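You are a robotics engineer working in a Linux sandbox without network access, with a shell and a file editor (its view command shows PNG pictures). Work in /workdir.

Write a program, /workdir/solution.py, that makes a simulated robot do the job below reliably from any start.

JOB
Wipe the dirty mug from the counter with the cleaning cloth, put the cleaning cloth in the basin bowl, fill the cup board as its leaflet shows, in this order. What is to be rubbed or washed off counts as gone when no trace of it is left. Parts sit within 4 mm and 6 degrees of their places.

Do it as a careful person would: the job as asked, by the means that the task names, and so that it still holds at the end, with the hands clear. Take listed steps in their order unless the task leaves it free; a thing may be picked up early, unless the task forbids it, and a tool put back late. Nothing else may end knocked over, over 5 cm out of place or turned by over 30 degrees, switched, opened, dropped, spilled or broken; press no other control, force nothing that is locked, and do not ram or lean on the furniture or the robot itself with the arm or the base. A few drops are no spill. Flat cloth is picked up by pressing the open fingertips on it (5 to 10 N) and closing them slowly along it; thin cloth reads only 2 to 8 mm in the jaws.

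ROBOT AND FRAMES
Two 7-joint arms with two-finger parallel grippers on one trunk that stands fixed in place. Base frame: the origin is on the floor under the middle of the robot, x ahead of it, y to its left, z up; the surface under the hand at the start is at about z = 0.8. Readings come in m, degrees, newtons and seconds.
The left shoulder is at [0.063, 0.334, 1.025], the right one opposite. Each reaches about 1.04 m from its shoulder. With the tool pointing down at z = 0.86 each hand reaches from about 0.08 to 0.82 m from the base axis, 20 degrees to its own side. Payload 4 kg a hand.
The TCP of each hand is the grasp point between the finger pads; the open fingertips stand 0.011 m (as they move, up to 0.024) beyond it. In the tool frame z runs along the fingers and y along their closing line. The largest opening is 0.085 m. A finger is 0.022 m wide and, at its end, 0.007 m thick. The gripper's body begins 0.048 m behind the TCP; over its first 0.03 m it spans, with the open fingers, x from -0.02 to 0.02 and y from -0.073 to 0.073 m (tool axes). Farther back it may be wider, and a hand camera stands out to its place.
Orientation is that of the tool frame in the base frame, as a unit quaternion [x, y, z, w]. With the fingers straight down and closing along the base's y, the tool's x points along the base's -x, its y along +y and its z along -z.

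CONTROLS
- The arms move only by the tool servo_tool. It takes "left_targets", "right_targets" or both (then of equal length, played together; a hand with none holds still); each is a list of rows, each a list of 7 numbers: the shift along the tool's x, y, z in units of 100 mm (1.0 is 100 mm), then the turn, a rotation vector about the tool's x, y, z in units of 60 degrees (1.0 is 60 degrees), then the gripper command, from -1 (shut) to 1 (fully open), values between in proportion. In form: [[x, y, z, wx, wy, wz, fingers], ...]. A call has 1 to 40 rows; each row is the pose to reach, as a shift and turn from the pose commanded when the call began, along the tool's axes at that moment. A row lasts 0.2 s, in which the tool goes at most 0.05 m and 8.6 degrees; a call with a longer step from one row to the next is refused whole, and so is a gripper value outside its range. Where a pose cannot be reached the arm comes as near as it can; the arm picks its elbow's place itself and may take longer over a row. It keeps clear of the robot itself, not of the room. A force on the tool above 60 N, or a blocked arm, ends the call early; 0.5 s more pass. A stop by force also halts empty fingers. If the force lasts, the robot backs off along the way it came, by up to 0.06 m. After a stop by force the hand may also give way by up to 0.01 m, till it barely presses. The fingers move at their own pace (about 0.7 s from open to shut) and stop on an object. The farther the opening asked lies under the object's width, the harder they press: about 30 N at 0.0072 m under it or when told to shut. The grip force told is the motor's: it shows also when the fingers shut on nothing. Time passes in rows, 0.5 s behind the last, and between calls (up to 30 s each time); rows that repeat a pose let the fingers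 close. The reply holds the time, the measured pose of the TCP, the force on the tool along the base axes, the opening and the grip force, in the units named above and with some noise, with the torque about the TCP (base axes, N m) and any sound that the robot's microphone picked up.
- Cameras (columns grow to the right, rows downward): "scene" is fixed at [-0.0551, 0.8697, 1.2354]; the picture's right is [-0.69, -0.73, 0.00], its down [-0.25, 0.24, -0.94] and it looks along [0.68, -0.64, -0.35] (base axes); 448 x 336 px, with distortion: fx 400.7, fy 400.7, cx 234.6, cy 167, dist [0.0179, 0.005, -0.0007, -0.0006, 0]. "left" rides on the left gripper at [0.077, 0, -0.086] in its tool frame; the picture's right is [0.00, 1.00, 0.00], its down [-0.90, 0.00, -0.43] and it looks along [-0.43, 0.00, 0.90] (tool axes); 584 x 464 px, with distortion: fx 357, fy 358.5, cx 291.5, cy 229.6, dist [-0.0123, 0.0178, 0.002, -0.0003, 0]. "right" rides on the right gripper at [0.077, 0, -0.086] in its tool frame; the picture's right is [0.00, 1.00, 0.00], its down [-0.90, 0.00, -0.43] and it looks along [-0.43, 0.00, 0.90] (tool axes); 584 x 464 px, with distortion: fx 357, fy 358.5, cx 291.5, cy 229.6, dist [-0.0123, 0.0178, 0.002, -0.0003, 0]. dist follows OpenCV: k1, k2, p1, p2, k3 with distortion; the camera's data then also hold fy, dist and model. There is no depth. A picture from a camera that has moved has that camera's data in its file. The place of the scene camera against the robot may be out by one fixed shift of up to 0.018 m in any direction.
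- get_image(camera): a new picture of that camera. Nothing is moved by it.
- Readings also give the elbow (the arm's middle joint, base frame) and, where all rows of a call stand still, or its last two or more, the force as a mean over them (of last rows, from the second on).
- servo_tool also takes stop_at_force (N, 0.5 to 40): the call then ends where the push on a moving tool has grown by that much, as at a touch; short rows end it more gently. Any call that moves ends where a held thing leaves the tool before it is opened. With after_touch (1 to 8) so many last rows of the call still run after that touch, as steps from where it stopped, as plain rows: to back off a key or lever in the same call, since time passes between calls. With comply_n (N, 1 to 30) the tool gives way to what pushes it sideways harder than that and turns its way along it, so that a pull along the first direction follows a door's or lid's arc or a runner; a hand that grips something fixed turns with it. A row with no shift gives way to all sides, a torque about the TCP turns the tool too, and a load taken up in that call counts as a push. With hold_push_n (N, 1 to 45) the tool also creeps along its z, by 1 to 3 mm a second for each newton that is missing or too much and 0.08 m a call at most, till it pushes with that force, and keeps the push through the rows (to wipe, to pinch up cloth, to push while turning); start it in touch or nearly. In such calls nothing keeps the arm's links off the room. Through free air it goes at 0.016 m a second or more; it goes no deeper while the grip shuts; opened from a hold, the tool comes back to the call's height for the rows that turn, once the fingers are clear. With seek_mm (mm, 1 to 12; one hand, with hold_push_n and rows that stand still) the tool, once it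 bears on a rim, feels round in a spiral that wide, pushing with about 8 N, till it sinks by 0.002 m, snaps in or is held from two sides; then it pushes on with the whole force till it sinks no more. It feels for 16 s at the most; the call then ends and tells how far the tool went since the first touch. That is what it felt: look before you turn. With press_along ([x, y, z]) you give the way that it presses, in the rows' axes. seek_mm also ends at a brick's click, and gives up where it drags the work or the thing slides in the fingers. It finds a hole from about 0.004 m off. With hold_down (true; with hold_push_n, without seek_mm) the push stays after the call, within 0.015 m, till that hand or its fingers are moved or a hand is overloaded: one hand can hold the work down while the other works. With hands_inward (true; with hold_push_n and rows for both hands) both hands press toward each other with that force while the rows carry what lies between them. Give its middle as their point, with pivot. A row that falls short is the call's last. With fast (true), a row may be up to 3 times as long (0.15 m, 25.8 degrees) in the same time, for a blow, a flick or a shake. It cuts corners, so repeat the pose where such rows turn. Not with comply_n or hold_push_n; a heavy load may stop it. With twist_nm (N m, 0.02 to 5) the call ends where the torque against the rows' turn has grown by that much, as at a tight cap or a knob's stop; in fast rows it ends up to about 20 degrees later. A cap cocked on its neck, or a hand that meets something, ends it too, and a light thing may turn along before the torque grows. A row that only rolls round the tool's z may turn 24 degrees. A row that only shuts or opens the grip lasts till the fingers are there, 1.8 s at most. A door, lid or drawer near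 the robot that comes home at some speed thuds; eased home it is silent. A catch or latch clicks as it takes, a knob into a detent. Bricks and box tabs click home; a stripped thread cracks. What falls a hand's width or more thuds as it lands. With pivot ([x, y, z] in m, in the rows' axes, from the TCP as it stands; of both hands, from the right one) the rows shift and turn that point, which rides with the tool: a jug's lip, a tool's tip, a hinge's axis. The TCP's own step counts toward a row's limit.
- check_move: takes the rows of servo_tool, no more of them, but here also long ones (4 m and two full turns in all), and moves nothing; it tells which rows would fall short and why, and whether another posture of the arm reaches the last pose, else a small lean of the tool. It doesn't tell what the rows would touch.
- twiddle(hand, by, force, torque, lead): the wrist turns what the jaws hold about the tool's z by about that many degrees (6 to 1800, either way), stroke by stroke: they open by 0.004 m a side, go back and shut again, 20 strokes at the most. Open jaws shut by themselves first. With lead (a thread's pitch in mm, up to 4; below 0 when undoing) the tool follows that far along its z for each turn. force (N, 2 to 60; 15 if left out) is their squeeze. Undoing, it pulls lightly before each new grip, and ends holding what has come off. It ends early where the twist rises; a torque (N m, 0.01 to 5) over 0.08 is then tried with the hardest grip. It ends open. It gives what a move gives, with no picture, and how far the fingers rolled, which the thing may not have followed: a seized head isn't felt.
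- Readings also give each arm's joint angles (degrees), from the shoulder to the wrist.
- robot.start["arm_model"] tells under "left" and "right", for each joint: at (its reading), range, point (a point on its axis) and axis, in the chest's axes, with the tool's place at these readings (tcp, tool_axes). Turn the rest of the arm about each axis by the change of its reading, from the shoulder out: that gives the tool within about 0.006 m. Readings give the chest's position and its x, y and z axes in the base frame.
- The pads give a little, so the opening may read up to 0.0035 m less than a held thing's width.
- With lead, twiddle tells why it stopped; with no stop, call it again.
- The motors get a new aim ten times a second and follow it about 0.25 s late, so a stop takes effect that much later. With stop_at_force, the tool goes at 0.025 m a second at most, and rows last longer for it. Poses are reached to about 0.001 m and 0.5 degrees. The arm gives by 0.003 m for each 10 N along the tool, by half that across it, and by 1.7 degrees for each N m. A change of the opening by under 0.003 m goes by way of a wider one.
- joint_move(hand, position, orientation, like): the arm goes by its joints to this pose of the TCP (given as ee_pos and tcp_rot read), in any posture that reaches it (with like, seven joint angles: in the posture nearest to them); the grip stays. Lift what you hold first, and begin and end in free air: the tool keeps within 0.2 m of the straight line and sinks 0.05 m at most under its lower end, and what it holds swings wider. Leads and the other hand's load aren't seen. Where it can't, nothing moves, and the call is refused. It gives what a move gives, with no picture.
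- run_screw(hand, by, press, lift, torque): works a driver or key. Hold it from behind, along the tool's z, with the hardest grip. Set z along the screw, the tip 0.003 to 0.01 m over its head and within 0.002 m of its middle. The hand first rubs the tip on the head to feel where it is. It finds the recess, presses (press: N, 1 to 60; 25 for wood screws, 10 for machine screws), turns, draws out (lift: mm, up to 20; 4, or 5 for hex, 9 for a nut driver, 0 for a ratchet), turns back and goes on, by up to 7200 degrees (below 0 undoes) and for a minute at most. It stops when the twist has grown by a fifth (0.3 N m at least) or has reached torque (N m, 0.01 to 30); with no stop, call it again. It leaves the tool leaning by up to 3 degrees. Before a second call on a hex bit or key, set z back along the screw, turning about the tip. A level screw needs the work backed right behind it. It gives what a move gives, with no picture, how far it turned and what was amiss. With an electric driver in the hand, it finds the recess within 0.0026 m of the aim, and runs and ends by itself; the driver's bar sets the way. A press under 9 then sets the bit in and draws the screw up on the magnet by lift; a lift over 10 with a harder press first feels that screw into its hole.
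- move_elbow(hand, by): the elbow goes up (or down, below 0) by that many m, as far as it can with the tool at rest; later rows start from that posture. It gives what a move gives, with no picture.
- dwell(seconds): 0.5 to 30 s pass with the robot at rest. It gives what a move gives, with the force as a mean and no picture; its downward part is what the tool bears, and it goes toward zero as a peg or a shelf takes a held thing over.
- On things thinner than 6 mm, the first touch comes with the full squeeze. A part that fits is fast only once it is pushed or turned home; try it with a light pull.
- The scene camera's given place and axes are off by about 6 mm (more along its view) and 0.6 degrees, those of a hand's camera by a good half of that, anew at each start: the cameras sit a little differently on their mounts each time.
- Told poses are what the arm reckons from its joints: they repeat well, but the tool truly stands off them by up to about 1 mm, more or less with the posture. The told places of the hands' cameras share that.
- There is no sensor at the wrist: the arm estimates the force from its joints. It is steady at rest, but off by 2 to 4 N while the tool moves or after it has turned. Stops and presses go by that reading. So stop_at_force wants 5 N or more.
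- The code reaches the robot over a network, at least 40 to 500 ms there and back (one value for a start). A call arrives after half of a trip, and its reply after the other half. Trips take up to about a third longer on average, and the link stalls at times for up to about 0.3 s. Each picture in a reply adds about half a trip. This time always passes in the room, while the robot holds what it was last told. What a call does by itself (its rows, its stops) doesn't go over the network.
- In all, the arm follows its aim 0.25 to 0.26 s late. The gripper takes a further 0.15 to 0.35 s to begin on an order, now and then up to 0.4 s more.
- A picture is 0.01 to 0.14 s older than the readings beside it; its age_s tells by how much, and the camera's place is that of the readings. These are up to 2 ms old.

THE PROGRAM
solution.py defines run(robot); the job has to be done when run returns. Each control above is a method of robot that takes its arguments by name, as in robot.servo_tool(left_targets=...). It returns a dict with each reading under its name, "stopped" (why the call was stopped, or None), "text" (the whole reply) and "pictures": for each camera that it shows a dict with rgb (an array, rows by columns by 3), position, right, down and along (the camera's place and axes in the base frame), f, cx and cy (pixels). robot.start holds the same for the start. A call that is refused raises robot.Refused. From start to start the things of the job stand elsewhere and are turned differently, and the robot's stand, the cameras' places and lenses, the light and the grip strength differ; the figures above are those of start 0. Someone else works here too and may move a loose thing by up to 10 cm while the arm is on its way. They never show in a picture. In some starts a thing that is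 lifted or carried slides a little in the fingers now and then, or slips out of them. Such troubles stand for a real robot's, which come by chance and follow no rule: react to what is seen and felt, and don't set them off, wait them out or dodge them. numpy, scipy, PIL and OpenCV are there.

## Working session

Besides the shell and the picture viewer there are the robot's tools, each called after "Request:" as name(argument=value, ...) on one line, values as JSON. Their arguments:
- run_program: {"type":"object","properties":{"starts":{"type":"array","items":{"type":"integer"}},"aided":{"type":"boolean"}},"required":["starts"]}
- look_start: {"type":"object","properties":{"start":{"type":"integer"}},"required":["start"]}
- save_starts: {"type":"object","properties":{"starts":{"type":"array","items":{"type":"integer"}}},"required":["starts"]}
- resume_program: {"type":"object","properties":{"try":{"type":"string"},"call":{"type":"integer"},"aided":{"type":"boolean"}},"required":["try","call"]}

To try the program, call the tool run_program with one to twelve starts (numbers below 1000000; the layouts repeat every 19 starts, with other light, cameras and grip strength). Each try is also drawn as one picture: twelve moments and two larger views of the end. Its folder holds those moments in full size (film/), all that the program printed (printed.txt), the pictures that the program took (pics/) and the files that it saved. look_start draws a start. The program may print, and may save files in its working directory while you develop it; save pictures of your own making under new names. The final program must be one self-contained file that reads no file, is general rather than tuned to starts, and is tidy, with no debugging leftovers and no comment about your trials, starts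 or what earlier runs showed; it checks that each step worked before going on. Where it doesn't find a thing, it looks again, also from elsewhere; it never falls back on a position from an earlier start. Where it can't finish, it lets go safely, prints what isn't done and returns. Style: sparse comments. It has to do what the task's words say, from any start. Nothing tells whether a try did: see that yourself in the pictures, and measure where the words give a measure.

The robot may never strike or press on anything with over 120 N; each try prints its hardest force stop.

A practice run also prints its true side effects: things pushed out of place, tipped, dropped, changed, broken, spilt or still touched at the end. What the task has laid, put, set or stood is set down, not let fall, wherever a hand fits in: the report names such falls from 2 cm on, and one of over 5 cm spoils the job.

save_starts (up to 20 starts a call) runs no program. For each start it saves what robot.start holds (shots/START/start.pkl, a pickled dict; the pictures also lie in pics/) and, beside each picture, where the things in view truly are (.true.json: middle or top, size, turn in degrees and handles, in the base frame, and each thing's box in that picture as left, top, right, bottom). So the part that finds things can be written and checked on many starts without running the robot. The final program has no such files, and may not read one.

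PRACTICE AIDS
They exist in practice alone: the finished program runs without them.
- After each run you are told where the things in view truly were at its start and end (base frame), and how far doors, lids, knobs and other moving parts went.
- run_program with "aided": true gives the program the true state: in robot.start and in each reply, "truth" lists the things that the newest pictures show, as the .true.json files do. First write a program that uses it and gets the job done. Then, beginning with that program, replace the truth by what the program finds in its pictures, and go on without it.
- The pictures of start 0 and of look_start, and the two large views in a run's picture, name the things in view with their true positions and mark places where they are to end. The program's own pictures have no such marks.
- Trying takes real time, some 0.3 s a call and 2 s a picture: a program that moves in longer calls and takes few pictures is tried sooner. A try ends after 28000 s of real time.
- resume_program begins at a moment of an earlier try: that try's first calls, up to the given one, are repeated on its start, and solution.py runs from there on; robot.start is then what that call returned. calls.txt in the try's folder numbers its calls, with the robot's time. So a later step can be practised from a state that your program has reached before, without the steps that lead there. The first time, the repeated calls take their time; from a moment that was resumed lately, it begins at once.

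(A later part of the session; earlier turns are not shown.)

```bash
cd /workdir; cat dev/p3_vision.py
```

```text
DIRECTIONS, CIRCLE = np.arange(0.0, 180.0, 10.0), np.arange(2.0, 360.0, 5.0)
LIFTS = (-0.0055, 0.0, 0.0055)


def grid(middle, half, step):
    x, y = (np.arange(-n, n + 1) * step for n in np.round(np.broadcast_to(half, 2) / step))
    return middle + np.stack(np.broadcast_arrays(x[:, None], y, 0.0), -1)


def polar(middle, radii, angles=CIRCLE):
    return middle + np.asarray(radii)[:, None] * heading(angles)[:, None]


def peak(scores):
    return np.unravel_index(np.argmax(scores), np.shape(scores))


def tones(rgb):
    """Brightness and warmth, on a scale on which the grain is about even."""
    red, green, blue = np.moveaxis(np.log(rgb + 20), -1, 0)
    return np.stack([(red + green + blue) / 3, (red - blue) / 3], -1)


def seat(picture, mount):
    """The true place and axes of a camera that sits on its hand a little otherwise than it is told to."""
    told = np.array([picture[key] for key in ("right", "down", "along")], float)
    return picture["position"] + mount[:3] @ told, Rotation.from_rotvec(mount[3:]).as_matrix() @ told


def take_view(hand):
    pose, half = hand.measured(), hand.gap / 2
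    tip = FINGERTIP - 7 * half ** 2
    finger = [(half - 0.004, tip + 0.002), (half + 0.012, tip + 0.002),
              (half - 0.004, tip - 0.06), (half + 0.036, tip - 0.06)]
    knuckle = [(half + 0.03, tip - 0.04), (0.08, -0.06), (0.01, -0.06), (half, tip - 0.04)]
    parts = np.array([[[x, side * y, z] for y, z in part for x in (-0.014, 0.014)]
                      for part in (finger, knuckle) for side in (1, -1)])
    picture = hand.robot.get_image(camera=hand.name)["pictures"][hand.name]
    return View(picture, hand.mount, pose[:3] + parts @ axes(pose).T)


class View:
    """A hand camera's picture, to be read at points of the room."""

    def __init__(self, picture, mount, fingers):
        self.picture, self.mount, self.fingers = picture, mount, fingers
        self.lens, self.frame = seat(picture, mount)
        self.rgb = np.asarray(picture["rgb"], np.float32)
        self.clear = np.full(self.rgb.shape[:2], 255, np.uint8)
        for part in fingers:
            self.hide(part)
        self.past_fingers = self.clear.copy()

    def project(self, points):
        picture, local = self.picture, (points - self.lens) @ self.frame.T
        x, y = np.moveaxis(local[..., :2] / np.maximum(local[..., 2:], 0.01), -1, 0)
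        k1, k2, p1, p2, k3 = picture["dist"]
        square = np.minimum(x * x + y * y, 1.5)
        stretch = 1 + square * (k1 + square * (k2 + square * k3)) + 2 * (p1 * y + p2 * x)
        return np.stack([picture["f"] * (x * stretch + p2 * square) + picture["cx"],
                         picture["fy"] * (y * stretch + p1 * square) + picture["cy"]], -1)

    def read(self, image, points):
        return cv2.remap(image, self.project(points).astype(np.float32), None, cv2.INTER_LINEAR)

    def colours(self, points):
        return self.read(self.rgb, points)

    def sees(self, points):
        return self.read(self.clear, points) == 255

    def hide(self, points):
        cv2.fillConvexPoly(self.clear, cv2.convexHull(self.project(points).reshape(-1, 2).astype(np.int32)), 0)

    def hide_things(self, things):
        for thing in things:
            self.hide(np.array([polar(end, [thing.kind.radius + 0.008]) for end in (thing.at, thing.top)]))
        return self

    @cached_property
    def plan_view(self):
        """The picture that the camera would take looking straight down: its corner's slopes and its pixels."""
        step = 1 / self.picture["f"]
        points = grid(self.lens - UP, 1.3, 10 * step)
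        seen = points[self.sees(points)]
        points = grid((seen.min(0) + seen.max(0)) / 2, np.ptp(seen[:, :2], axis=0) / 2 + 10 * step, step)
        return (points[0, 0] - self.lens)[:2], self.project(points).astype(np.float32)

    def from_above(self, image):
        return cv2.remap(image, self.plan_view[1], None, cv2.INTER_LINEAR)

    @cached_property
    def edges(self):
        """For each direction, how clearly a sharp edge lies across it, from 0 to 255 whatever its contrast."""
        seen = ndimage.binary_erosion(self.from_above(self.past_fingers) == 255, iterations=6)
        image, spots, energy = tones(self.from_above(self.rgb)), grid(np.zeros(3), 11, 1.0), []
        for angle in DIRECTIONS:
            across, along = spots @ heading(angle), spots @ heading(angle + 90)
            slope = cv2.filter2D(image, -1, across * np.exp(-0.5 * (across / 1.2) ** 2 - 0.5 * (along / 5) ** 2))
            energy.append(slope[..., 0] ** 2 + slope[..., 1] ** 2)
        grain = np.median([layer[seen][::7] for layer in energy[::3]]) + 1e-9
        edges = np.empty((len(energy), *seen.shape), np.uint8)
        for index, layer in enumerate(energy):
            sharp = np.maximum(layer - 0.8 * cv2.GaussianBlur(layer * seen, (0, 0), 5), 0) * seen
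            edges[index] = 255 * sharp / (layer + 4 * (energy[index - len(energy) // 2] + grain))
        return edges

    def in_plan(self, points):
        slopes = (points[..., :2] - self.lens[:2]) / (self.lens[2] - points[..., 2:])
        return (slopes - self.plan_view[0]) * self.picture["f"]

    def edge_at(self, points, normals):
        layers = np.broadcast_to(np.round(normals / 10) % len(DIRECTIONS), points.shape[:-1])
        where = [layers, *np.moveaxis(self.in_plan(points), -1, 0)]
        return ndimage.map_coordinates(self.edges, where, np.float32, order=1) / 255

    def rings(self, middles, radii):
        """For a level ring round each point: the mean edge on it, and the share of it that is in sight."""
        scale = self.picture["f"] / (self.lens[2] - middles[0, 0, 2])
        shifts = np.round(polar(0, radii)[..., :2] * scale).astype(int)
        reach, (rows, columns) = np.abs(shifts).max(), self.edges.shape[1:]
        clear = np.pad(self.from_above(self.clear) == 255, reach)
        edges = np.pad(self.edges, ((0, 0), (reach, reach), (reach, reach))) * clear
        total = np.zeros((2, rows, columns), np.float32)
        for angle, spots in zip(CIRCLE, shifts + reach):
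            windows = [np.s_[i:i + rows, j:j + columns] for i, j in spots]
            layer = edges[round(angle / 10) % len(DIRECTIONS)]
            total[0] += np.maximum(layer[windows[0]], layer[windows[-1]])
            total[1] += clear[windows[0]]
        total[0] /= 255
        where = self.in_plan(middles)[..., ::-1].astype(np.float32)
        return np.maximum([cv2.remap(part, where, None, cv2.INTER_CUBIC) for part in total], 0) / len(CIRCLE)


def ring_scores(views, middles, *radii):
    edge, sight = sum(view.rings(middles, radii) for view in views)
    return edge / (sight + 0.2)


def vessel_scores(views, kind, feet):
    """How well rim and floor show over each point, for each of the heights by which it may be out."""
    return np.array([0.65 * ring_scores(views, feet + UP * (lift + kind.height), kind.radius, kind.radius - kind.wall)
                     + 0.35 * ring_scores(views, feet + UP * (lift + CORK), kind.floor) for lift in LIFTS])


def find_bowl(view, near, within):
    """The middle of the basin's floor, from the round plug in it."""
    spots = grid(near + PLUG, within, 0.001)
    scores = ring_scores([view], spots, PLUG_RADIUS)
    return spots[peak(scores)] - PLUG, scores.max()


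def board_outline():
    """Points on the edges of the board and its recesses, with the directions across these edges."""
    spots = [middle + RECESS_RADIUS * heading(CIRCLE[::2])[:, :2] for middle in RECESSES]
    normals = [CIRCLE[::2]] * len(RECESSES)
    for angle in (0.0, 90.0, 180.0, 270.0):
        spots.append((heading(angle) + np.linspace(-0.9, 0.9, 36)[:, None] * heading(angle + 90))[:, :2] * BOARD_HALF)
        normals.append(np.full(36, angle))
    return np.vstack(spots), np.hstack(normals)


def board_edges(view, board, within):
    """The clearest edge near each point of the outline, how clear it is, and whether it is in sight."""
    spots, normals = board_outline()
    offsets = np.linspace(-within, within, 41)
    points = polar(board.point(spots)[:, None], offsets, normals + board.yaw)
    edges = view.edge_at(points, normals[:, None] + board.yaw) * (1 - 0.5 * (offsets / within) ** 2)
    seen = view.sees(points).all(1)
    return points[np.arange(len(points)), edges.argmax(1)], seen * edges.max(1), seen


def fit_board(views, board, within, calibrate=False):
    """The board's pose that fits the views best and, if asked for, how the camera sits on the hand."""
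    spots, normals = board_outline()
    slack = np.array([0.003] * 3 + [0.005] * 3)
    sightings = [board_edges(view, board, within) for view in views]

    def unpack(values):
        mount = values[3:] * slack if calibrate else views[0].mount
        return Board(board.at + values[:3] * [0.004, 0.004, 0], board.yaw + values[2]), mount

    def errors(values):
        guess, mount = unpack(values)
        out = [values]
        for view, (points, clarity, _) in zip(views, sightings):
            lens, frame = seat(view.picture, mount)
            rays = (points - view.lens) @ view.frame.T @ frame
            hits = lens + rays * (BOARD_TOP - lens[2]) / rays[:, 2:]
            off = ((hits - guess.point(spots)) * heading(normals + guess.yaw)).sum(1)
            out.append(0.25 * clarity * (clarity > 0.3) * np.arcsinh(off / 0.0003))
        return np.hstack(out)

    start = [0, 0, 0, *(views[0].mount / slack if calibrate else [])]
    return unpack(least_squares(errors, start).x)


def calibrate_on_board(views, board):
    for within in (0.011, 0.004, 0.002):
        board, mount = fit_board(views, board, within, calibrate=True)
        views = [View(view.picture, mount, view.fingers) for view in views]
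    return board, mount


def track_board(view, board):
    """The board's pose close to the known one, and how far the picture speaks for it (above 0) or against it."""
    for within in (0.005, 0.002):
        board = fit_board([view], board, within)[0]
    _, clarity, seen = board_edges(view, board, 0.001)
    return board, (clarity[seen] - 0.3).sum()


def find_board(view, near, within, yaws):
    step, margin = 0.003, 66
    spots, (outline, normals) = grid(near, within + margin * step, step / 3), board_outline()
    edges = [ndimage.maximum_filter(view.edge_at(spots, angle), 5)[::3, ::3] for angle in DIRECTIONS]
    size, scores = len(edges[0]) - 2 * margin, []
    for yaw in yaws:
        corners = np.round(Board(np.zeros(3), yaw).point(outline) / step).astype(int) + margin
        layers = np.round((normals + yaw) / 10).astype(int) % len(DIRECTIONS)
        scores.append(sum(edges[layer][i:i + size, j:j + size] for (i, j, _), layer in zip(corners, layers)))
    turn, i, j = peak(scores)
    return track_board(view, Board(spots[::3, ::3][i + margin, j + margin], wrap(yaws[turn])))


def find_things(room, views, families, known):
    """One thing of each family in a hand's overviews, the clearest first, where nothing else stands."""
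    feet, families, found = grid(room.worktop, (0.26, 0.75), 0.0015), list(families), []
    for view in views:
        view.hide(room.board.point((BOARD_HALF + 0.005) * [[1, 1], [1, -1], [-1, 1], [-1, -1]]))
    while families:
        views = [view.hide_things(known + found) for view in views]
        kinds = list(set(sum(families, ())))
        scores = np.array([vessel_scores(views, kind, feet).max(0) for kind in kinds])
        for thing in known + found:
            scores[:, apart(feet, thing.at) < 0.072] = 0
        index, *spot = peak(scores)
        print("DBG found", kinds[index].name, scores.max())
        if scores.max() < kinds[index].clarity:
            raise Failed(f"a {kinds[index].name.split()[-1]} is not to be seen")
        found.append(Thing(kinds[index], feet[tuple(spot)].copy()))
        families.remove(next(family for family in families if kinds[index] in family))
    return found


def tell_apart(views, cups):
    for family in (MUGS, GLASSES):
        pair = [cup for cup in cups if cup.kind in family]
        pair.sort(key=lambda cup: shade(min(views, key=lambda view: apart(view.lens, cup.at)), cup))
        pair[0].kind, pair[1].kind = family


def shade(view, thing):
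    """How bright a vessel's inside is against what lies round it."""
    inside, outside = (view.colours(polar(thing.top, thing.kind.radius + offsets)).sum(-1)
                       for offsets in (np.linspace(-0.032, -0.004, 10), np.array([0.004, 0.008])))
    return np.median(inside) / (np.percentile(outside, 65) + 1)


def find_vessel(room, view, thing, within):
    """Where a thing stands near its known place, and how well it shows."""
    kind, feet = thing.kind, grid(thing.at, within, 0.001)
    scores = vessel_scores([view], kind, feet) + 0.04 * (apart(feet, thing.at) < 0.012)
    for other in room.things:
        if other is not thing and (other.kind is COASTER) == (kind is COASTER):
            scores[:, apart(feet, other.at) < 0.06] = 0
    level, *spot = peak(scores)
    foot, offsets = feet[tuple(spot)], np.linspace(-0.002, 0.002, 21)
    rim = polar(foot + UP * (kind.height + LIFTS[level]), kind.radius + offsets)
    edges = sum(view.edge_at(rim - inward * heading(CIRCLE)[:, None], CIRCLE[:, None]) for inward in (0, kind.wall))
    weights, off = edges.max(1), offsets[edges.argmax(1)]
    fit = least_squares(lambda v: weights * (heading(CIRCLE) @ v + v[2] - off) / 0.0003, np.zeros(3), loss="soft_l1")
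    return foot + fit.x * [1, 1, 0], scores.max()


def find_low_side(view, cup):
    """The way in which a cup's rim stands aside from its floor, or None if it stands upright."""
    floors = grid(cup.at + UP * CORK, 0.03, 0.001)
    scores = np.max([ring_scores([view], floors + UP * lift, cup.kind.floor) for lift in (0.0, 0.008)], axis=0)
    floor = floors[peak(scores + 0.05 * (apart(floors, cup.at) < 0.005))]
    return bearing(cup.at - floor) if apart(cup.at, floor) > 0.0055 else None


def find_handle(room, view, mug):
    yaws = np.arange(-180.0, 180.0, 0.5)
    bar = polar(mug.at, HANDLE_BAR[:, 0], yaws) + UP * HANDLE_BAR[:, 1:]
    sides = [np.max([view.edge_at(bar + side * half * heading(yaws + 90)[:, None], yaws[:, None] + 90).mean(1)
                     for half in (0.0055, 0.006, 0.0065)], axis=0) for side in (1, -1)]
    scores = ndimage.gaussian_filter1d(np.sqrt((sides[0] + 0.05) * (sides[1] + 0.05)), 1, mode="wrap")
    scores[room.gap(bar[:, 3], 0.0, 0.0, mug) < 0] = 0
    return yaws[scores.argmax()]


def find_cloth(view, near, within):
    """The middle of a dull patch with folds in all directions, and how creased it is."""
    spots = grid(near, within, 0.002)
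    seen = ndimage.binary_erosion(view.sees(spots), iterations=4)
    light = tones(view.read(cv2.GaussianBlur(view.rgb, (0, 0), 1), spots))[..., 0]
    dull = seen & (np.abs(light - np.percentile(light, 75) + 0.5) < 0.35)
    slope = ndimage.gaussian_filter(light, 1, (1, 0)) + 1j * ndimage.gaussian_filter(light, 1, (0, 1))
    folds = dull * slope ** 2 / (np.abs(slope) ** 2 + 0.012 ** 2)
    creased = ndimage.gaussian_filter(np.abs(folds), 11) - np.abs(ndimage.gaussian_filter(folds, 11))
    patches = ndimage.label(creased >= 0.4 * creased.max())[0]
    return spots[patches == patches[peak(creased)]].mean(0), creased.max()


def bare_counter(room, views):
    """Points of the counter with nothing flat lying on them, far enough from its edge to stand a cup on."""
    spots, votes = grid(room.worktop, (0.26, 0.75), 0.005), 0
    for view in views:
        seen, tone = view.sees(spots), tones(view.read(cv2.GaussianBlur(view.rgb, (0, 0), 2), spots))
        bright = tone[..., 0] > np.percentile(tone[seen, 0], 50)
        usual = (np.abs(tone - np.median(tone[seen & bright], axis=0)) < [0.33, 0.045]).all(-1)
        votes += seen * (usual - 0.5)
    bare = votes > 0
    for cup in room.cups:
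        bare |= apart(spots, cup.at) < np.where(votes == 0, 0.07, cup.kind.floor)
    bare = ndimage.binary_closing(bare, np.ones((7, 7))) & (spots[..., 0] < room.bowl[0] - TOWEL)
    return spots[::3, ::3][ndimage.distance_transform_edt(bare, 0.005)[::3, ::3] > 0.05]


def stain(view, mug):
    """How much browner the inside of a mug is than the light in the room, from about 0 to 1."""
    wall = polar(mug.at, np.linspace(0.035, 0.039, 12)) + UP * np.linspace(0.025, 0.06, 12)[:, None]
    mouth = wall + (view.lens - wall) * (mug.top - wall)[..., 2:] / (view.lens - wall)[..., 2:]
    seen = view.sees(wall) & (apart(mouth, mug.at) < mug.kind.radius - 0.009)
    if not seen.any():
        raise Failed("the inside of the mug is not in sight")
    red, _, blue = view.colours(wall)[seen].mean(0) / np.percentile(view.rgb, 75, axis=(0, 1))
    return (red - blue) / (red + 0.04)
```

```bash
cd /workdir; cat dev/p4_job.py
```

```text
class Job:
    def __init__(self, robot):
        self.robot, self.room = robot, Room()
        self.left, self.right = Hand(robot, "left"), Hand(robot, "right")
        self.slid = np.zeros(3)
        self.cloth_taken = False

    @property
    def has_cloth(self):
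        return self.cloth_taken and self.right.holds

    def persist(self, step, *arguments, tries=4):
        for remaining in reversed(range(tries)):
            try:
                return step(*arguments)
            except (Failed, self.robot.Refused) as trouble:
                print("Trouble:", trouble)
                self.back_off()
                if not remaining:
                    raise

    def back_off(self):
        """Lets go of whatever stands on its own, and takes both hands home."""
        for hand in (self.right, self.left):
            if not (hand is self.right and self.has_cloth):
                hand.grip(min(max(hand.opening, hand.gap + 0.015), OPEN))
            hand.move(shifted(hand.aim, -0.04 * axes(hand.aim)[:, 2]), step=0.02)
            hand.move(at_height(hand.aim, max(hand.aim[2], CLOTH_CLEAR if hand.holds else COUNTER + 0.2)))
            hand.move(hand.home)
            hand.unfold(hand.home)

    def travel(self, hand, goal, opening=OPEN):
        """Goes over whatever stands in the way, with the other hand at home unless it holds something."""
        other = self.left if hand is self.right else self.right
        if hand.holds:
            raise Failed(f"the {hand.name} hand is not free")
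        if goal is not hand.home:
            if apart(other.aim, other.home) > 0.02 and not other.holds:
                self.travel(other, other.home)
            if abs(hand.read("joint angles")[2]) > 75:
                self.travel(hand, hand.home)
                hand.unfold(hand.home)
        for z in np.arange(COUNTER + 0.1, COUNTER + 0.31, 0.02):
            up, over = (at_height(pose, max(z, pose[2])) for pose in (hand.aim, hand.unwound(goal)))
            across = hand.within_reach(between(up, over, 0.02, 4.0))
            if self.room.hand_gap(across).min() > 0.02:
                break
        hand.go(up, opening, *across[1:-1:2], over, goal, goal)

    def view_from(self, hand, pose):
        self.travel(hand, pose)
        return take_view(hand)

    def look(self, hand, point, height, turn=0.0, handle=None):
        pose = plan_look(self.room, hand, point, height, turn, handle)
        if pose is None:
            raise Failed(f"the {hand.name} hand has no room to look")
        return self.view_from(hand, pose)

    def overviews(self, hand):
        """A row of pictures along the hand's side of the counter, each time from a little elsewhere."""
        middle = self.room.worktop + [next(hand.sidesteps), 0.0, 0.4]
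        places = (0.48, 0.26, 0.04) if hand is self.left else (-0.5, -0.34, -0.18, -0.02)
        return [self.view_from(hand, lens_at(middle + [0.0, y, 0.0], 0, 18)) for y in places]

    def survey(self):
        room = self.room
        for hand in (self.right, self.left):
            hand.unfold(hand.home)
        for x, y in ((0.72, -0.2), (0.72, 0.0), (0.6, -0.1), (0.72, -0.4)):
            view = self.view_from(self.right, lens_at([x, y, COUNTER + 0.46], 0, 33))
            room.bowl, clarity = find_bowl(view, np.array([x + 0.12, y + 0.1, BOWL_FLOOR]), (0.2, 0.25))
            print("DBG bowl", room.bowl, clarity)
            if clarity > 0.36:
                break
        else:
            raise Failed("the basin is not to be seen")
        beside_basin = self.view_from(self.right, lens_at(room.worktop + [0.2, -0.42, 0.4], 0, 28))
        right_views = self.overviews(self.right)
        self.calibrate()
        left_views = self.overviews(self.left)
        view = self.view_from(self.left, lens_at(room.bowl + [-0.15, 0.17, 0.34], -20, 38))
        bowl, clarity = find_bowl(view, room.bowl, 0.02)
        print("DBG bowl", bowl, clarity)
        room.bowl = bowl if clarity > 0.3 else room.bowl
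        coasters = find_things(room, left_views, [(COASTER,)] * len(RECESSES), [])
        room.things = coasters + find_things(room, right_views, [MUGS, GLASSES] * 2, coasters)
        tell_apart(right_views, room.cups)
        room.bare = bare_counter(room, left_views + right_views)
        sightings = [find_cloth(view.hide_things(room.things), at_height(view.lens, CLOTH_MIDDLE), 0.28)
                     for view in [beside_basin, *right_views]]
        room.cloth = max(sightings, key=lambda sighting: sighting[1])[0]
        print("DBG things", [(t.kind.name, t.at.round(3)) for t in room.things], room.cloth)

    def calibrate(self):
        """Finds the board, and from it how the left hand's camera sits."""
        room, hand = self.room, self.left
        for shift in ([0.17, 0.36, 0.42], [0.1, 0.5, 0.42], [0.05, 0.25, 0.42]):
            view = self.view_from(hand, lens_at(room.worktop + shift, 0, 25))
            board, evidence = find_board(view, at_height(view.lens, BOARD_TOP), 0.18, np.arange(0.0, 360.0, 1.5))
            print("DBG board", board, evidence)
            if evidence > 20:
                views = [self.look(hand, board.at + [x, y, 0], height, turn) for x, y, height, turn in
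                         ((-0.02, -0.07, 0.3, -65), (0.02, 0.0, 0.22, 0), (-0.02, 0.07, 0.3, 65))]
                room.board, hand.mount = calibrate_on_board(views, board)
                print("DBG cal", room.board, hand.mount, [track_board(View(v.picture, hand.mount, v.fingers), room.board) for v in views])
                if all(track_board(View(v.picture, hand.mount, v.fingers), room.board)[1] > 10 for v in views):
                    return
                hand.mount = np.zeros(6)
        raise Failed("the cup board is not to be seen")

    def see_board(self, view=None):
        """Follows the board, from a picture at hand if that is enough. Tells whether it has stayed put."""
        room = self.room
        board, evidence = track_board(view.hide_things(room.things), room.board) if view else (None, 0)
        for turn in (0, 50, -50):
            if evidence < 3:
                view = self.look(self.left, room.board.at, 0.33, turn)
                board = find_board(view, room.board.at, 0.12, room.board.yaw + np.arange(-45.0, 45.0, 1.5))[0]
                known = room.board
                room.move_board(board)
                board, evidence = track_board(view.hide_things(room.things), board)
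                room.move_board(known)
        print("DBG see board", board, evidence)
        if evidence < 3:
            raise Failed("the cup board is not to be seen")
        stayed = apart(board.at, room.board.at) < 0.003
        if not stayed:
            room.move_board(board)
        room.board = board
        return stayed

    def locate(self, hand, thing):
        """Measures a thing from close above, and goes after it if it isn't where it was."""
        room, kind, height, turn = self.room, thing.kind, CLOSE, 0.0
        for attempt in range(6):
            view = self.look(hand, thing.top, height, turn, thing.yaw if kind.handle else None)
            place, clarity = find_vessel(room, view, thing, 0.7 * height)
            print("DBG locate", kind.name, place, clarity, height)
            if clarity < kind.clarity:
                height, turn = 0.3, (0.0, 50.0, -50.0)[attempt % 3]
                continue
            settled = height == CLOSE and apart(place, thing.at) < 0.02
            room.stand(thing, place)
            if kind.handle:
                thing.yaw = find_handle(room, view, thing)
            if settled:
                thing.sunk = None if kind is COASTER else find_low_side(view, thing)
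                self.check_neighbours(view, thing)
                return view
            height = CLOSE
        views = self.overviews(self.left if thing.at[1] > room.bowl[1] else self.right)
        thing.at = find_things(room, views, [(kind,)], [other for other in room.things if other is not thing])[0].at
        raise Failed(f"the {kind.name} is not where it was")

    def check_neighbours(self, view, thing):
        room = self.room
        for other in room.cups:
            if other is not thing and apart(other.at, thing.at) < 0.25 and room.board.beyond(other.at) > 0:
                place, clarity = find_vessel(room, view, other, 0.11)
                print("DBG   neighbour", other.kind.name, apart(place, other.at), clarity)
                if clarity > other.kind.clarity + 0.06 and apart(place, other.at) > 0.015:
                    room.stand(other, place)

    def check_unmoved(self, hand, thing):
        place, clarity = find_vessel(self.room, take_view(hand), thing, 0.012)
        print("DBG   prepinch", apart(place, thing.at), clarity)
        if clarity < 0.65 * thing.kind.clarity:
            raise Failed(f"the {thing.kind.name} has been moved")

    def nearer_hand(self, thing):
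        within_reach = apart(thing.at, self.left.shoulder) < 0.74 or thing.at[1] > 0
        return self.left if within_reach or self.has_cloth else self.right

    def carry(self, thing, plan):
        if plan is None:
            raise Failed(f"there is no way to carry the {thing.kind.name}")
        room, hand, kind = self.room, plan.hand, thing.kind
        print("DBG carry", kind.name, hand.name, plan.cost, plan.take, plan.put, plan.route[0, 2] - plan.take[2])
        self.travel(hand, shifted(plan.take, UP * (kind.bite + 0.015)), PINCH_OPENING)
        self.check_unmoved(hand, thing)
        hand.move(plan.take, step=0.005, stop_at_force=8)
        if hand.aim[2] > plan.take[2] + 0.006:
            raise Failed(f"the fingers don't get onto the rim of the {kind.name}")
        put, trouble = shifted(plan.put, UP * (hand.aim - plan.take)[2]), None
        hand.grip(0.0)
        if not hand.holds:
            raise Failed(f"the fingers missed the {kind.name}")
        arrived = hand.move(plan.route[0], step=0.015) and hand.move(*plan.route)
        origin, taken = Thing(kind, thing.at, thing.yaw), plan.take
        thing.at, thing.yaw = carried(origin, taken, hand.aim)
        if not hand.holds:
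            room.stand(thing, thing.at)
            raise Failed(f"the {kind.name} slipped from the fingers")
        if not arrived:
            trouble = f"the {hand.name} hand stopped short with the {kind.name}"
        elif room.board.beyond(thing.at) < 0:
            evidence = track_board(take_view(hand).hide_things(room.things), room.board)[1]
            print("DBG   held board", evidence)
            if evidence < -2:
                trouble = "the cup board has been moved"
        if trouble:
            reached = length((plan.route - hand.aim)[:, :4] * [1, 1, 1, 0.001]).argmin()
            hand.move(*plan.route[reached::-1])
            put = taken
        self.set_down(hand, put)
        place, thing.yaw = carried(origin, taken, hand.aim)
        room.stand(thing, place)
        if trouble:
            self.see_board()
            raise Failed(trouble)

    @staticmethod
    def set_down(hand, pose):
        if hand.move(shifted(pose, UP * 0.008), step=0.005, stop_at_force=10):
            hand.move(pose, step=0.0015, stop_at_force=8)
        hand.grip(0.024)
        hand.go(shifted(hand.aim, UP * 0.045), step=0.02)

    def wipe_mug(self):
        mug = self.persist(self.find_dirty_mug)
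        stains = [1.0]
        for _ in range(8):
            stains.append(self.persist(self.wipe_once, mug))
            print("DBG stains", stains)
            if stains[-1] < 0.25 and stains[-2] - stains[-1] < 0.1:
                return
        raise Failed("the mug doesn't come clean")

    def find_dirty_mug(self):
        mugs = sorted((cup for cup in self.room.cups if cup.kind.handle), key=lambda mug: -mug.at[1])
        return max(mugs, key=lambda mug: dbg(stain(self.locate(self.nearer_hand(mug), mug), mug)))

    def wipe_once(self, mug):
        """Rubs the inside of the mug for a while, and tells how stained it is then."""
        room, left, right = self.room, self.left, self.right
        self.hold_handle(mug)
        ahead = right.outward(mug.at)
        ends = ahead - 160, min(mug.yaw - 70, ahead + 40)
        inside = pose_at(mug.at + UP * WIPE_HEIGHT, np.mean(ends))
        over = at_height(inside, CLOTH_CLEAR)
        if not self.has_cloth and apart(room.cloth, mug.at) < mug.kind.radius:
            self.travel(right, shifted(inside, UP * 0.08), 0.045)
            self.pinch_cloth(inside)
        elif not self.has_cloth:
            self.fetch_cloth()
        self.carry_cloth(over, over, over, over)
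        self.carry_cloth(shifted(inside, UP * 0.06), step=0.03)
        self.carry_cloth(inside, step=0.005, stop_at_force=25)
        strokes = [pose_at(inside[:3], yaw) for yaw in ends] * round(800 / np.ptp(ends))
        self.carry_cloth(*strokes, inside, turn=23)
        self.carry_cloth(over, step=0.03)
        self.carry_cloth(pose_at(room.worktop + [0.04, -0.57, 0.32], *right.home[3:]))
        left.grip(0.04)
        left.go(handle_poses(mug.at, mug.yaw)[0], step=0.02)
        return stain(self.locate(left, mug), mug)

    def hold_handle(self, mug):
        """Takes the mug by its handle, where the other hand has room to work in it."""
        room, left, right = self.room, self.left, self.right
        for limit in (12.0 if self.cloth_taken else 2.0, 12.0, 12.0):
            self.locate(self.nearer_hand(mug), mug)
            print("DBG wiping cost", wiping_cost(room, left, right, mug, mug.at, mug.yaw))
            if wiping_cost(room, left, right, mug, mug.at, mug.yaw) < limit:
                break
            plan = plan_wiping_place(room, left, right, mug)
            if plan and plan.hand is not self.nearer_hand(mug):
                self.locate(plan.hand, mug)
                plan = plan_wiping_place(room, left, right, mug)
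            self.carry(mug, plan)
        else:
            raise Failed("there is no room to wipe the mug")
        over, hold = handle_poses(mug.at, mug.yaw)
        self.travel(left, over, 0.04)
        left.go(hold, step=0.005, stop_at_force=8)
        if not 0.008 < left.grip(0.0) < 0.022:
            raise Failed("the fingers missed the mug's handle")

    def see_cloth(self):
        room = self.room
        for height, turn in ((0.3, 0), (0.3, 0), (0.36, 45), (0.36, -45)):
            view = self.look(self.right, room.cloth, height, turn).hide_things(room.things)
            place, creases = find_cloth(view, room.cloth, 0.22)
            print("DBG cloth", place, creases)
            if creases > 0.36:
                moved, room.cloth = apart(place, room.cloth), place
                if moved < 0.06:
                    return
        raise Failed("the cleaning cloth is not to be seen")

    def fetch_cloth(self):
        room, hand = self.room, self.right
        self.see_cloth()
        pinch = plan_reach(room, hand, room.cloth + UP * 0.017, 20)
        self.travel(hand, shifted(pinch, UP * 0.07))
        place, creases = find_cloth(take_view(hand), room.cloth, 0.15)
        print("DBG cloth close", place, creases)
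        if apart(place, room.cloth) > 0.03:
            raise Failed("the cleaning cloth has been moved")
        self.pinch_cloth(pinch, **{"hold_push_n": 7} if self.cloth_taken else {})
        self.carry_cloth(plan_reach(room, hand, at_height(room.cloth, CLOTH_CLEAR), 20))

    def pinch_cloth(self, pose, **press):
        hand = self.right
        hand.move(pose, step=0.005, stop_at_force=12)
        hand.go(*[hand.opening] * 8 * bool(press), *np.linspace(hand.opening, 0.0, 7), **press)
        hand.grip(0.0)
        self.cloth_taken = True

    def carry_cloth(self, *ways, **options):
        arrived = self.right.move(*ways, **options)
        self.room.cloth = at_height(self.right.aim[:3], CLOTH_MIDDLE)
        if not self.has_cloth:
            raise Failed("the cleaning cloth is not in the fingers")
        if not arrived:
            raise Failed("the right hand stopped short with the cleaning cloth")

    def stow_cloth(self):
        room, hand = self.room, self.right
        if not self.has_cloth:
            self.see_cloth()
            if room.in_bowl(room.cloth):
                return
            self.fetch_cloth()
        self.travel(self.left, self.left.home)
        low = plan_reach(room, hand, room.bowl + [-0.01, -0.085, 0.05], 20)
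        high = plan_reach(room, hand, at_height(low[:3], hand.home[2]), low[4])
        self.carry_cloth(at_height(hand.aim, high[2]), high, high, high)
        self.carry_cloth(low, step=0.02)
        hand.grip(0.06)
        hand.go(shifted(low, -0.08 * axes(low)[:, 2]), high, step=0.03)
        room.cloth[2] += BOWL_FLOOR - COUNTER
        self.see_cloth()
        if not room.in_bowl(room.cloth):
            raise Failed("the cleaning cloth doesn't lie in the bowl")
        self.cloth_taken = False
        self.travel(hand, hand.home)

    def make_room_for_handles(self):
        room, hand = self.room, self.left
        for _ in range(3):
            self.see_board()
            shift = plan_slide(room, hand, self.slid)
            print("DBG slide", shift, handle_gaps(room, room.board))
            if length(shift) < 0.004:
                return
            before = room.board.at
            ridge = min((RECESSES[:2].mean(0), RECESSES[2:].mean(0)), key=lambda spot: room.board.point(spot)[0])
            grip = pose_at(room.board.point(ridge) + UP * 0.0135, room.board.yaw % 180 - 90)
            self.travel(hand, shifted(grip, UP * 0.06), 0.056)
            if not self.see_board(take_view(hand)):
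                continue
            self.travel(hand, shifted(grip, UP * 0.03), 0.056)
            hand.go(grip, step=0.004, stop_at_force=10)
            if hand.grip(0.03) > 0.034:
                hand.move(shifted(grip, shift * (1 + 0.002 / length(shift))), step=0.004, stop_at_force=30)
            hand.grip(0.056)
            hand.go(shifted(hand.aim, UP * 0.04))
            room.move_board(Board(before + shift, room.board.yaw))
            self.slid += shift

    def place_on_board(self, thing, index, share):
        """Carries and corrects a thing till it is seen to sit within this share of the tolerance."""
        room, allowance, nudged = self.room, np.zeros(3), False
        if all(room.board.beyond(other.at) > 0 for other in room.things):
            self.make_room_for_handles()
        for attempt in range(8):
            on_board = room.board.beyond(thing.at) < 0
            plan = None if on_board else self.next_leg(thing, index, allowance)
            hand = plan.hand if plan else self.nearer_hand(thing)
            view = self.locate(hand, thing)
            if room.board.beyond(thing.at) < 0:
                if not self.see_board(view):
                    continue
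                miss = (thing.at - room.board.seat(thing.kind, index)) * [1, 1, 0]
                turned = abs(wrap(thing.yaw - yaw_on_board(room, thing)))
                print("DBG RESULT", thing.kind.name, 1000 * (thing.at - room.board.seat(thing.kind, index)), wrap(thing.yaw - room.board.yaw), thing.sunk)
                if thing.sunk is None and max(length(miss) / 0.004, turned / 6) < (share if attempt < 4 else 0.8):
                    return
                if nudged and thing.sunk is None and length(miss) < 0.006:
                    allowance -= 0.7 * miss
                nudged = True
            plan = self.next_leg(thing, index, allowance)
            if plan is None or plan.hand is hand:
                self.carry(thing, plan)
        raise Failed(f"the {thing.kind.name} doesn't come to sit in its place")

    def next_leg(self, thing, index, allowance):
        foot = self.room.board.seat(thing.kind, index) + allowance
        return plan_leg(self.room, self.left, self.right, thing, foot, yaw_on_board(self.room, thing))

    def fill_board(self):
        """As on the leaflet: the coasters, then the mugs with their handles to the right, then the glasses."""
        room = self.room
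        things = sorted(room.things, key=lambda thing: (thing.kind is not COASTER, not thing.kind.handle, -thing.at[1]))
        recesses = sorted(range(4), key=lambda index: -room.board.point(RECESSES[index])[0])
        recesses += [LABELS.index(cup.kind) for cup in things[4:]]
        for thing, index in zip(things, recesses):
            self.persist(self.place_on_board, thing, index, 0.55)
        for cup in things[4:-1]:
            self.persist(self.place_on_board, cup, LABELS.index(cup.kind), 0.75)
        if any(cup.kind.handle and abs(wrap(cup.yaw - room.board.yaw)) > 6 for cup in room.cups):
            raise Failed("a mug's handle has no room to point as on the leaflet")


def run(robot):
    job = Job(robot)
    steps = {"look over the counter": lambda: job.persist(job.survey, tries=3),
             "wipe the dirty mug": job.wipe_mug,
             "put the cleaning cloth in the basin bowl": lambda: job.persist(job.stow_cloth),
             "fill the cup board": job.fill_board,
             "take the hands clear": lambda: job.persist(job.travel, job.left, job.left.home)}
    for done, step in enumerate(steps.values()):
        try:
            step()
        except (Failed, robot.Refused) as trouble:
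            print(f"Giving up, as {trouble}. Not done: {'; '.join(list(steps)[done:])}.")
            if job.has_cloth:
                with suppress(Failed, robot.Refused):
                    job.persist(job.stow_cloth)
            return
    print("Done.")
```

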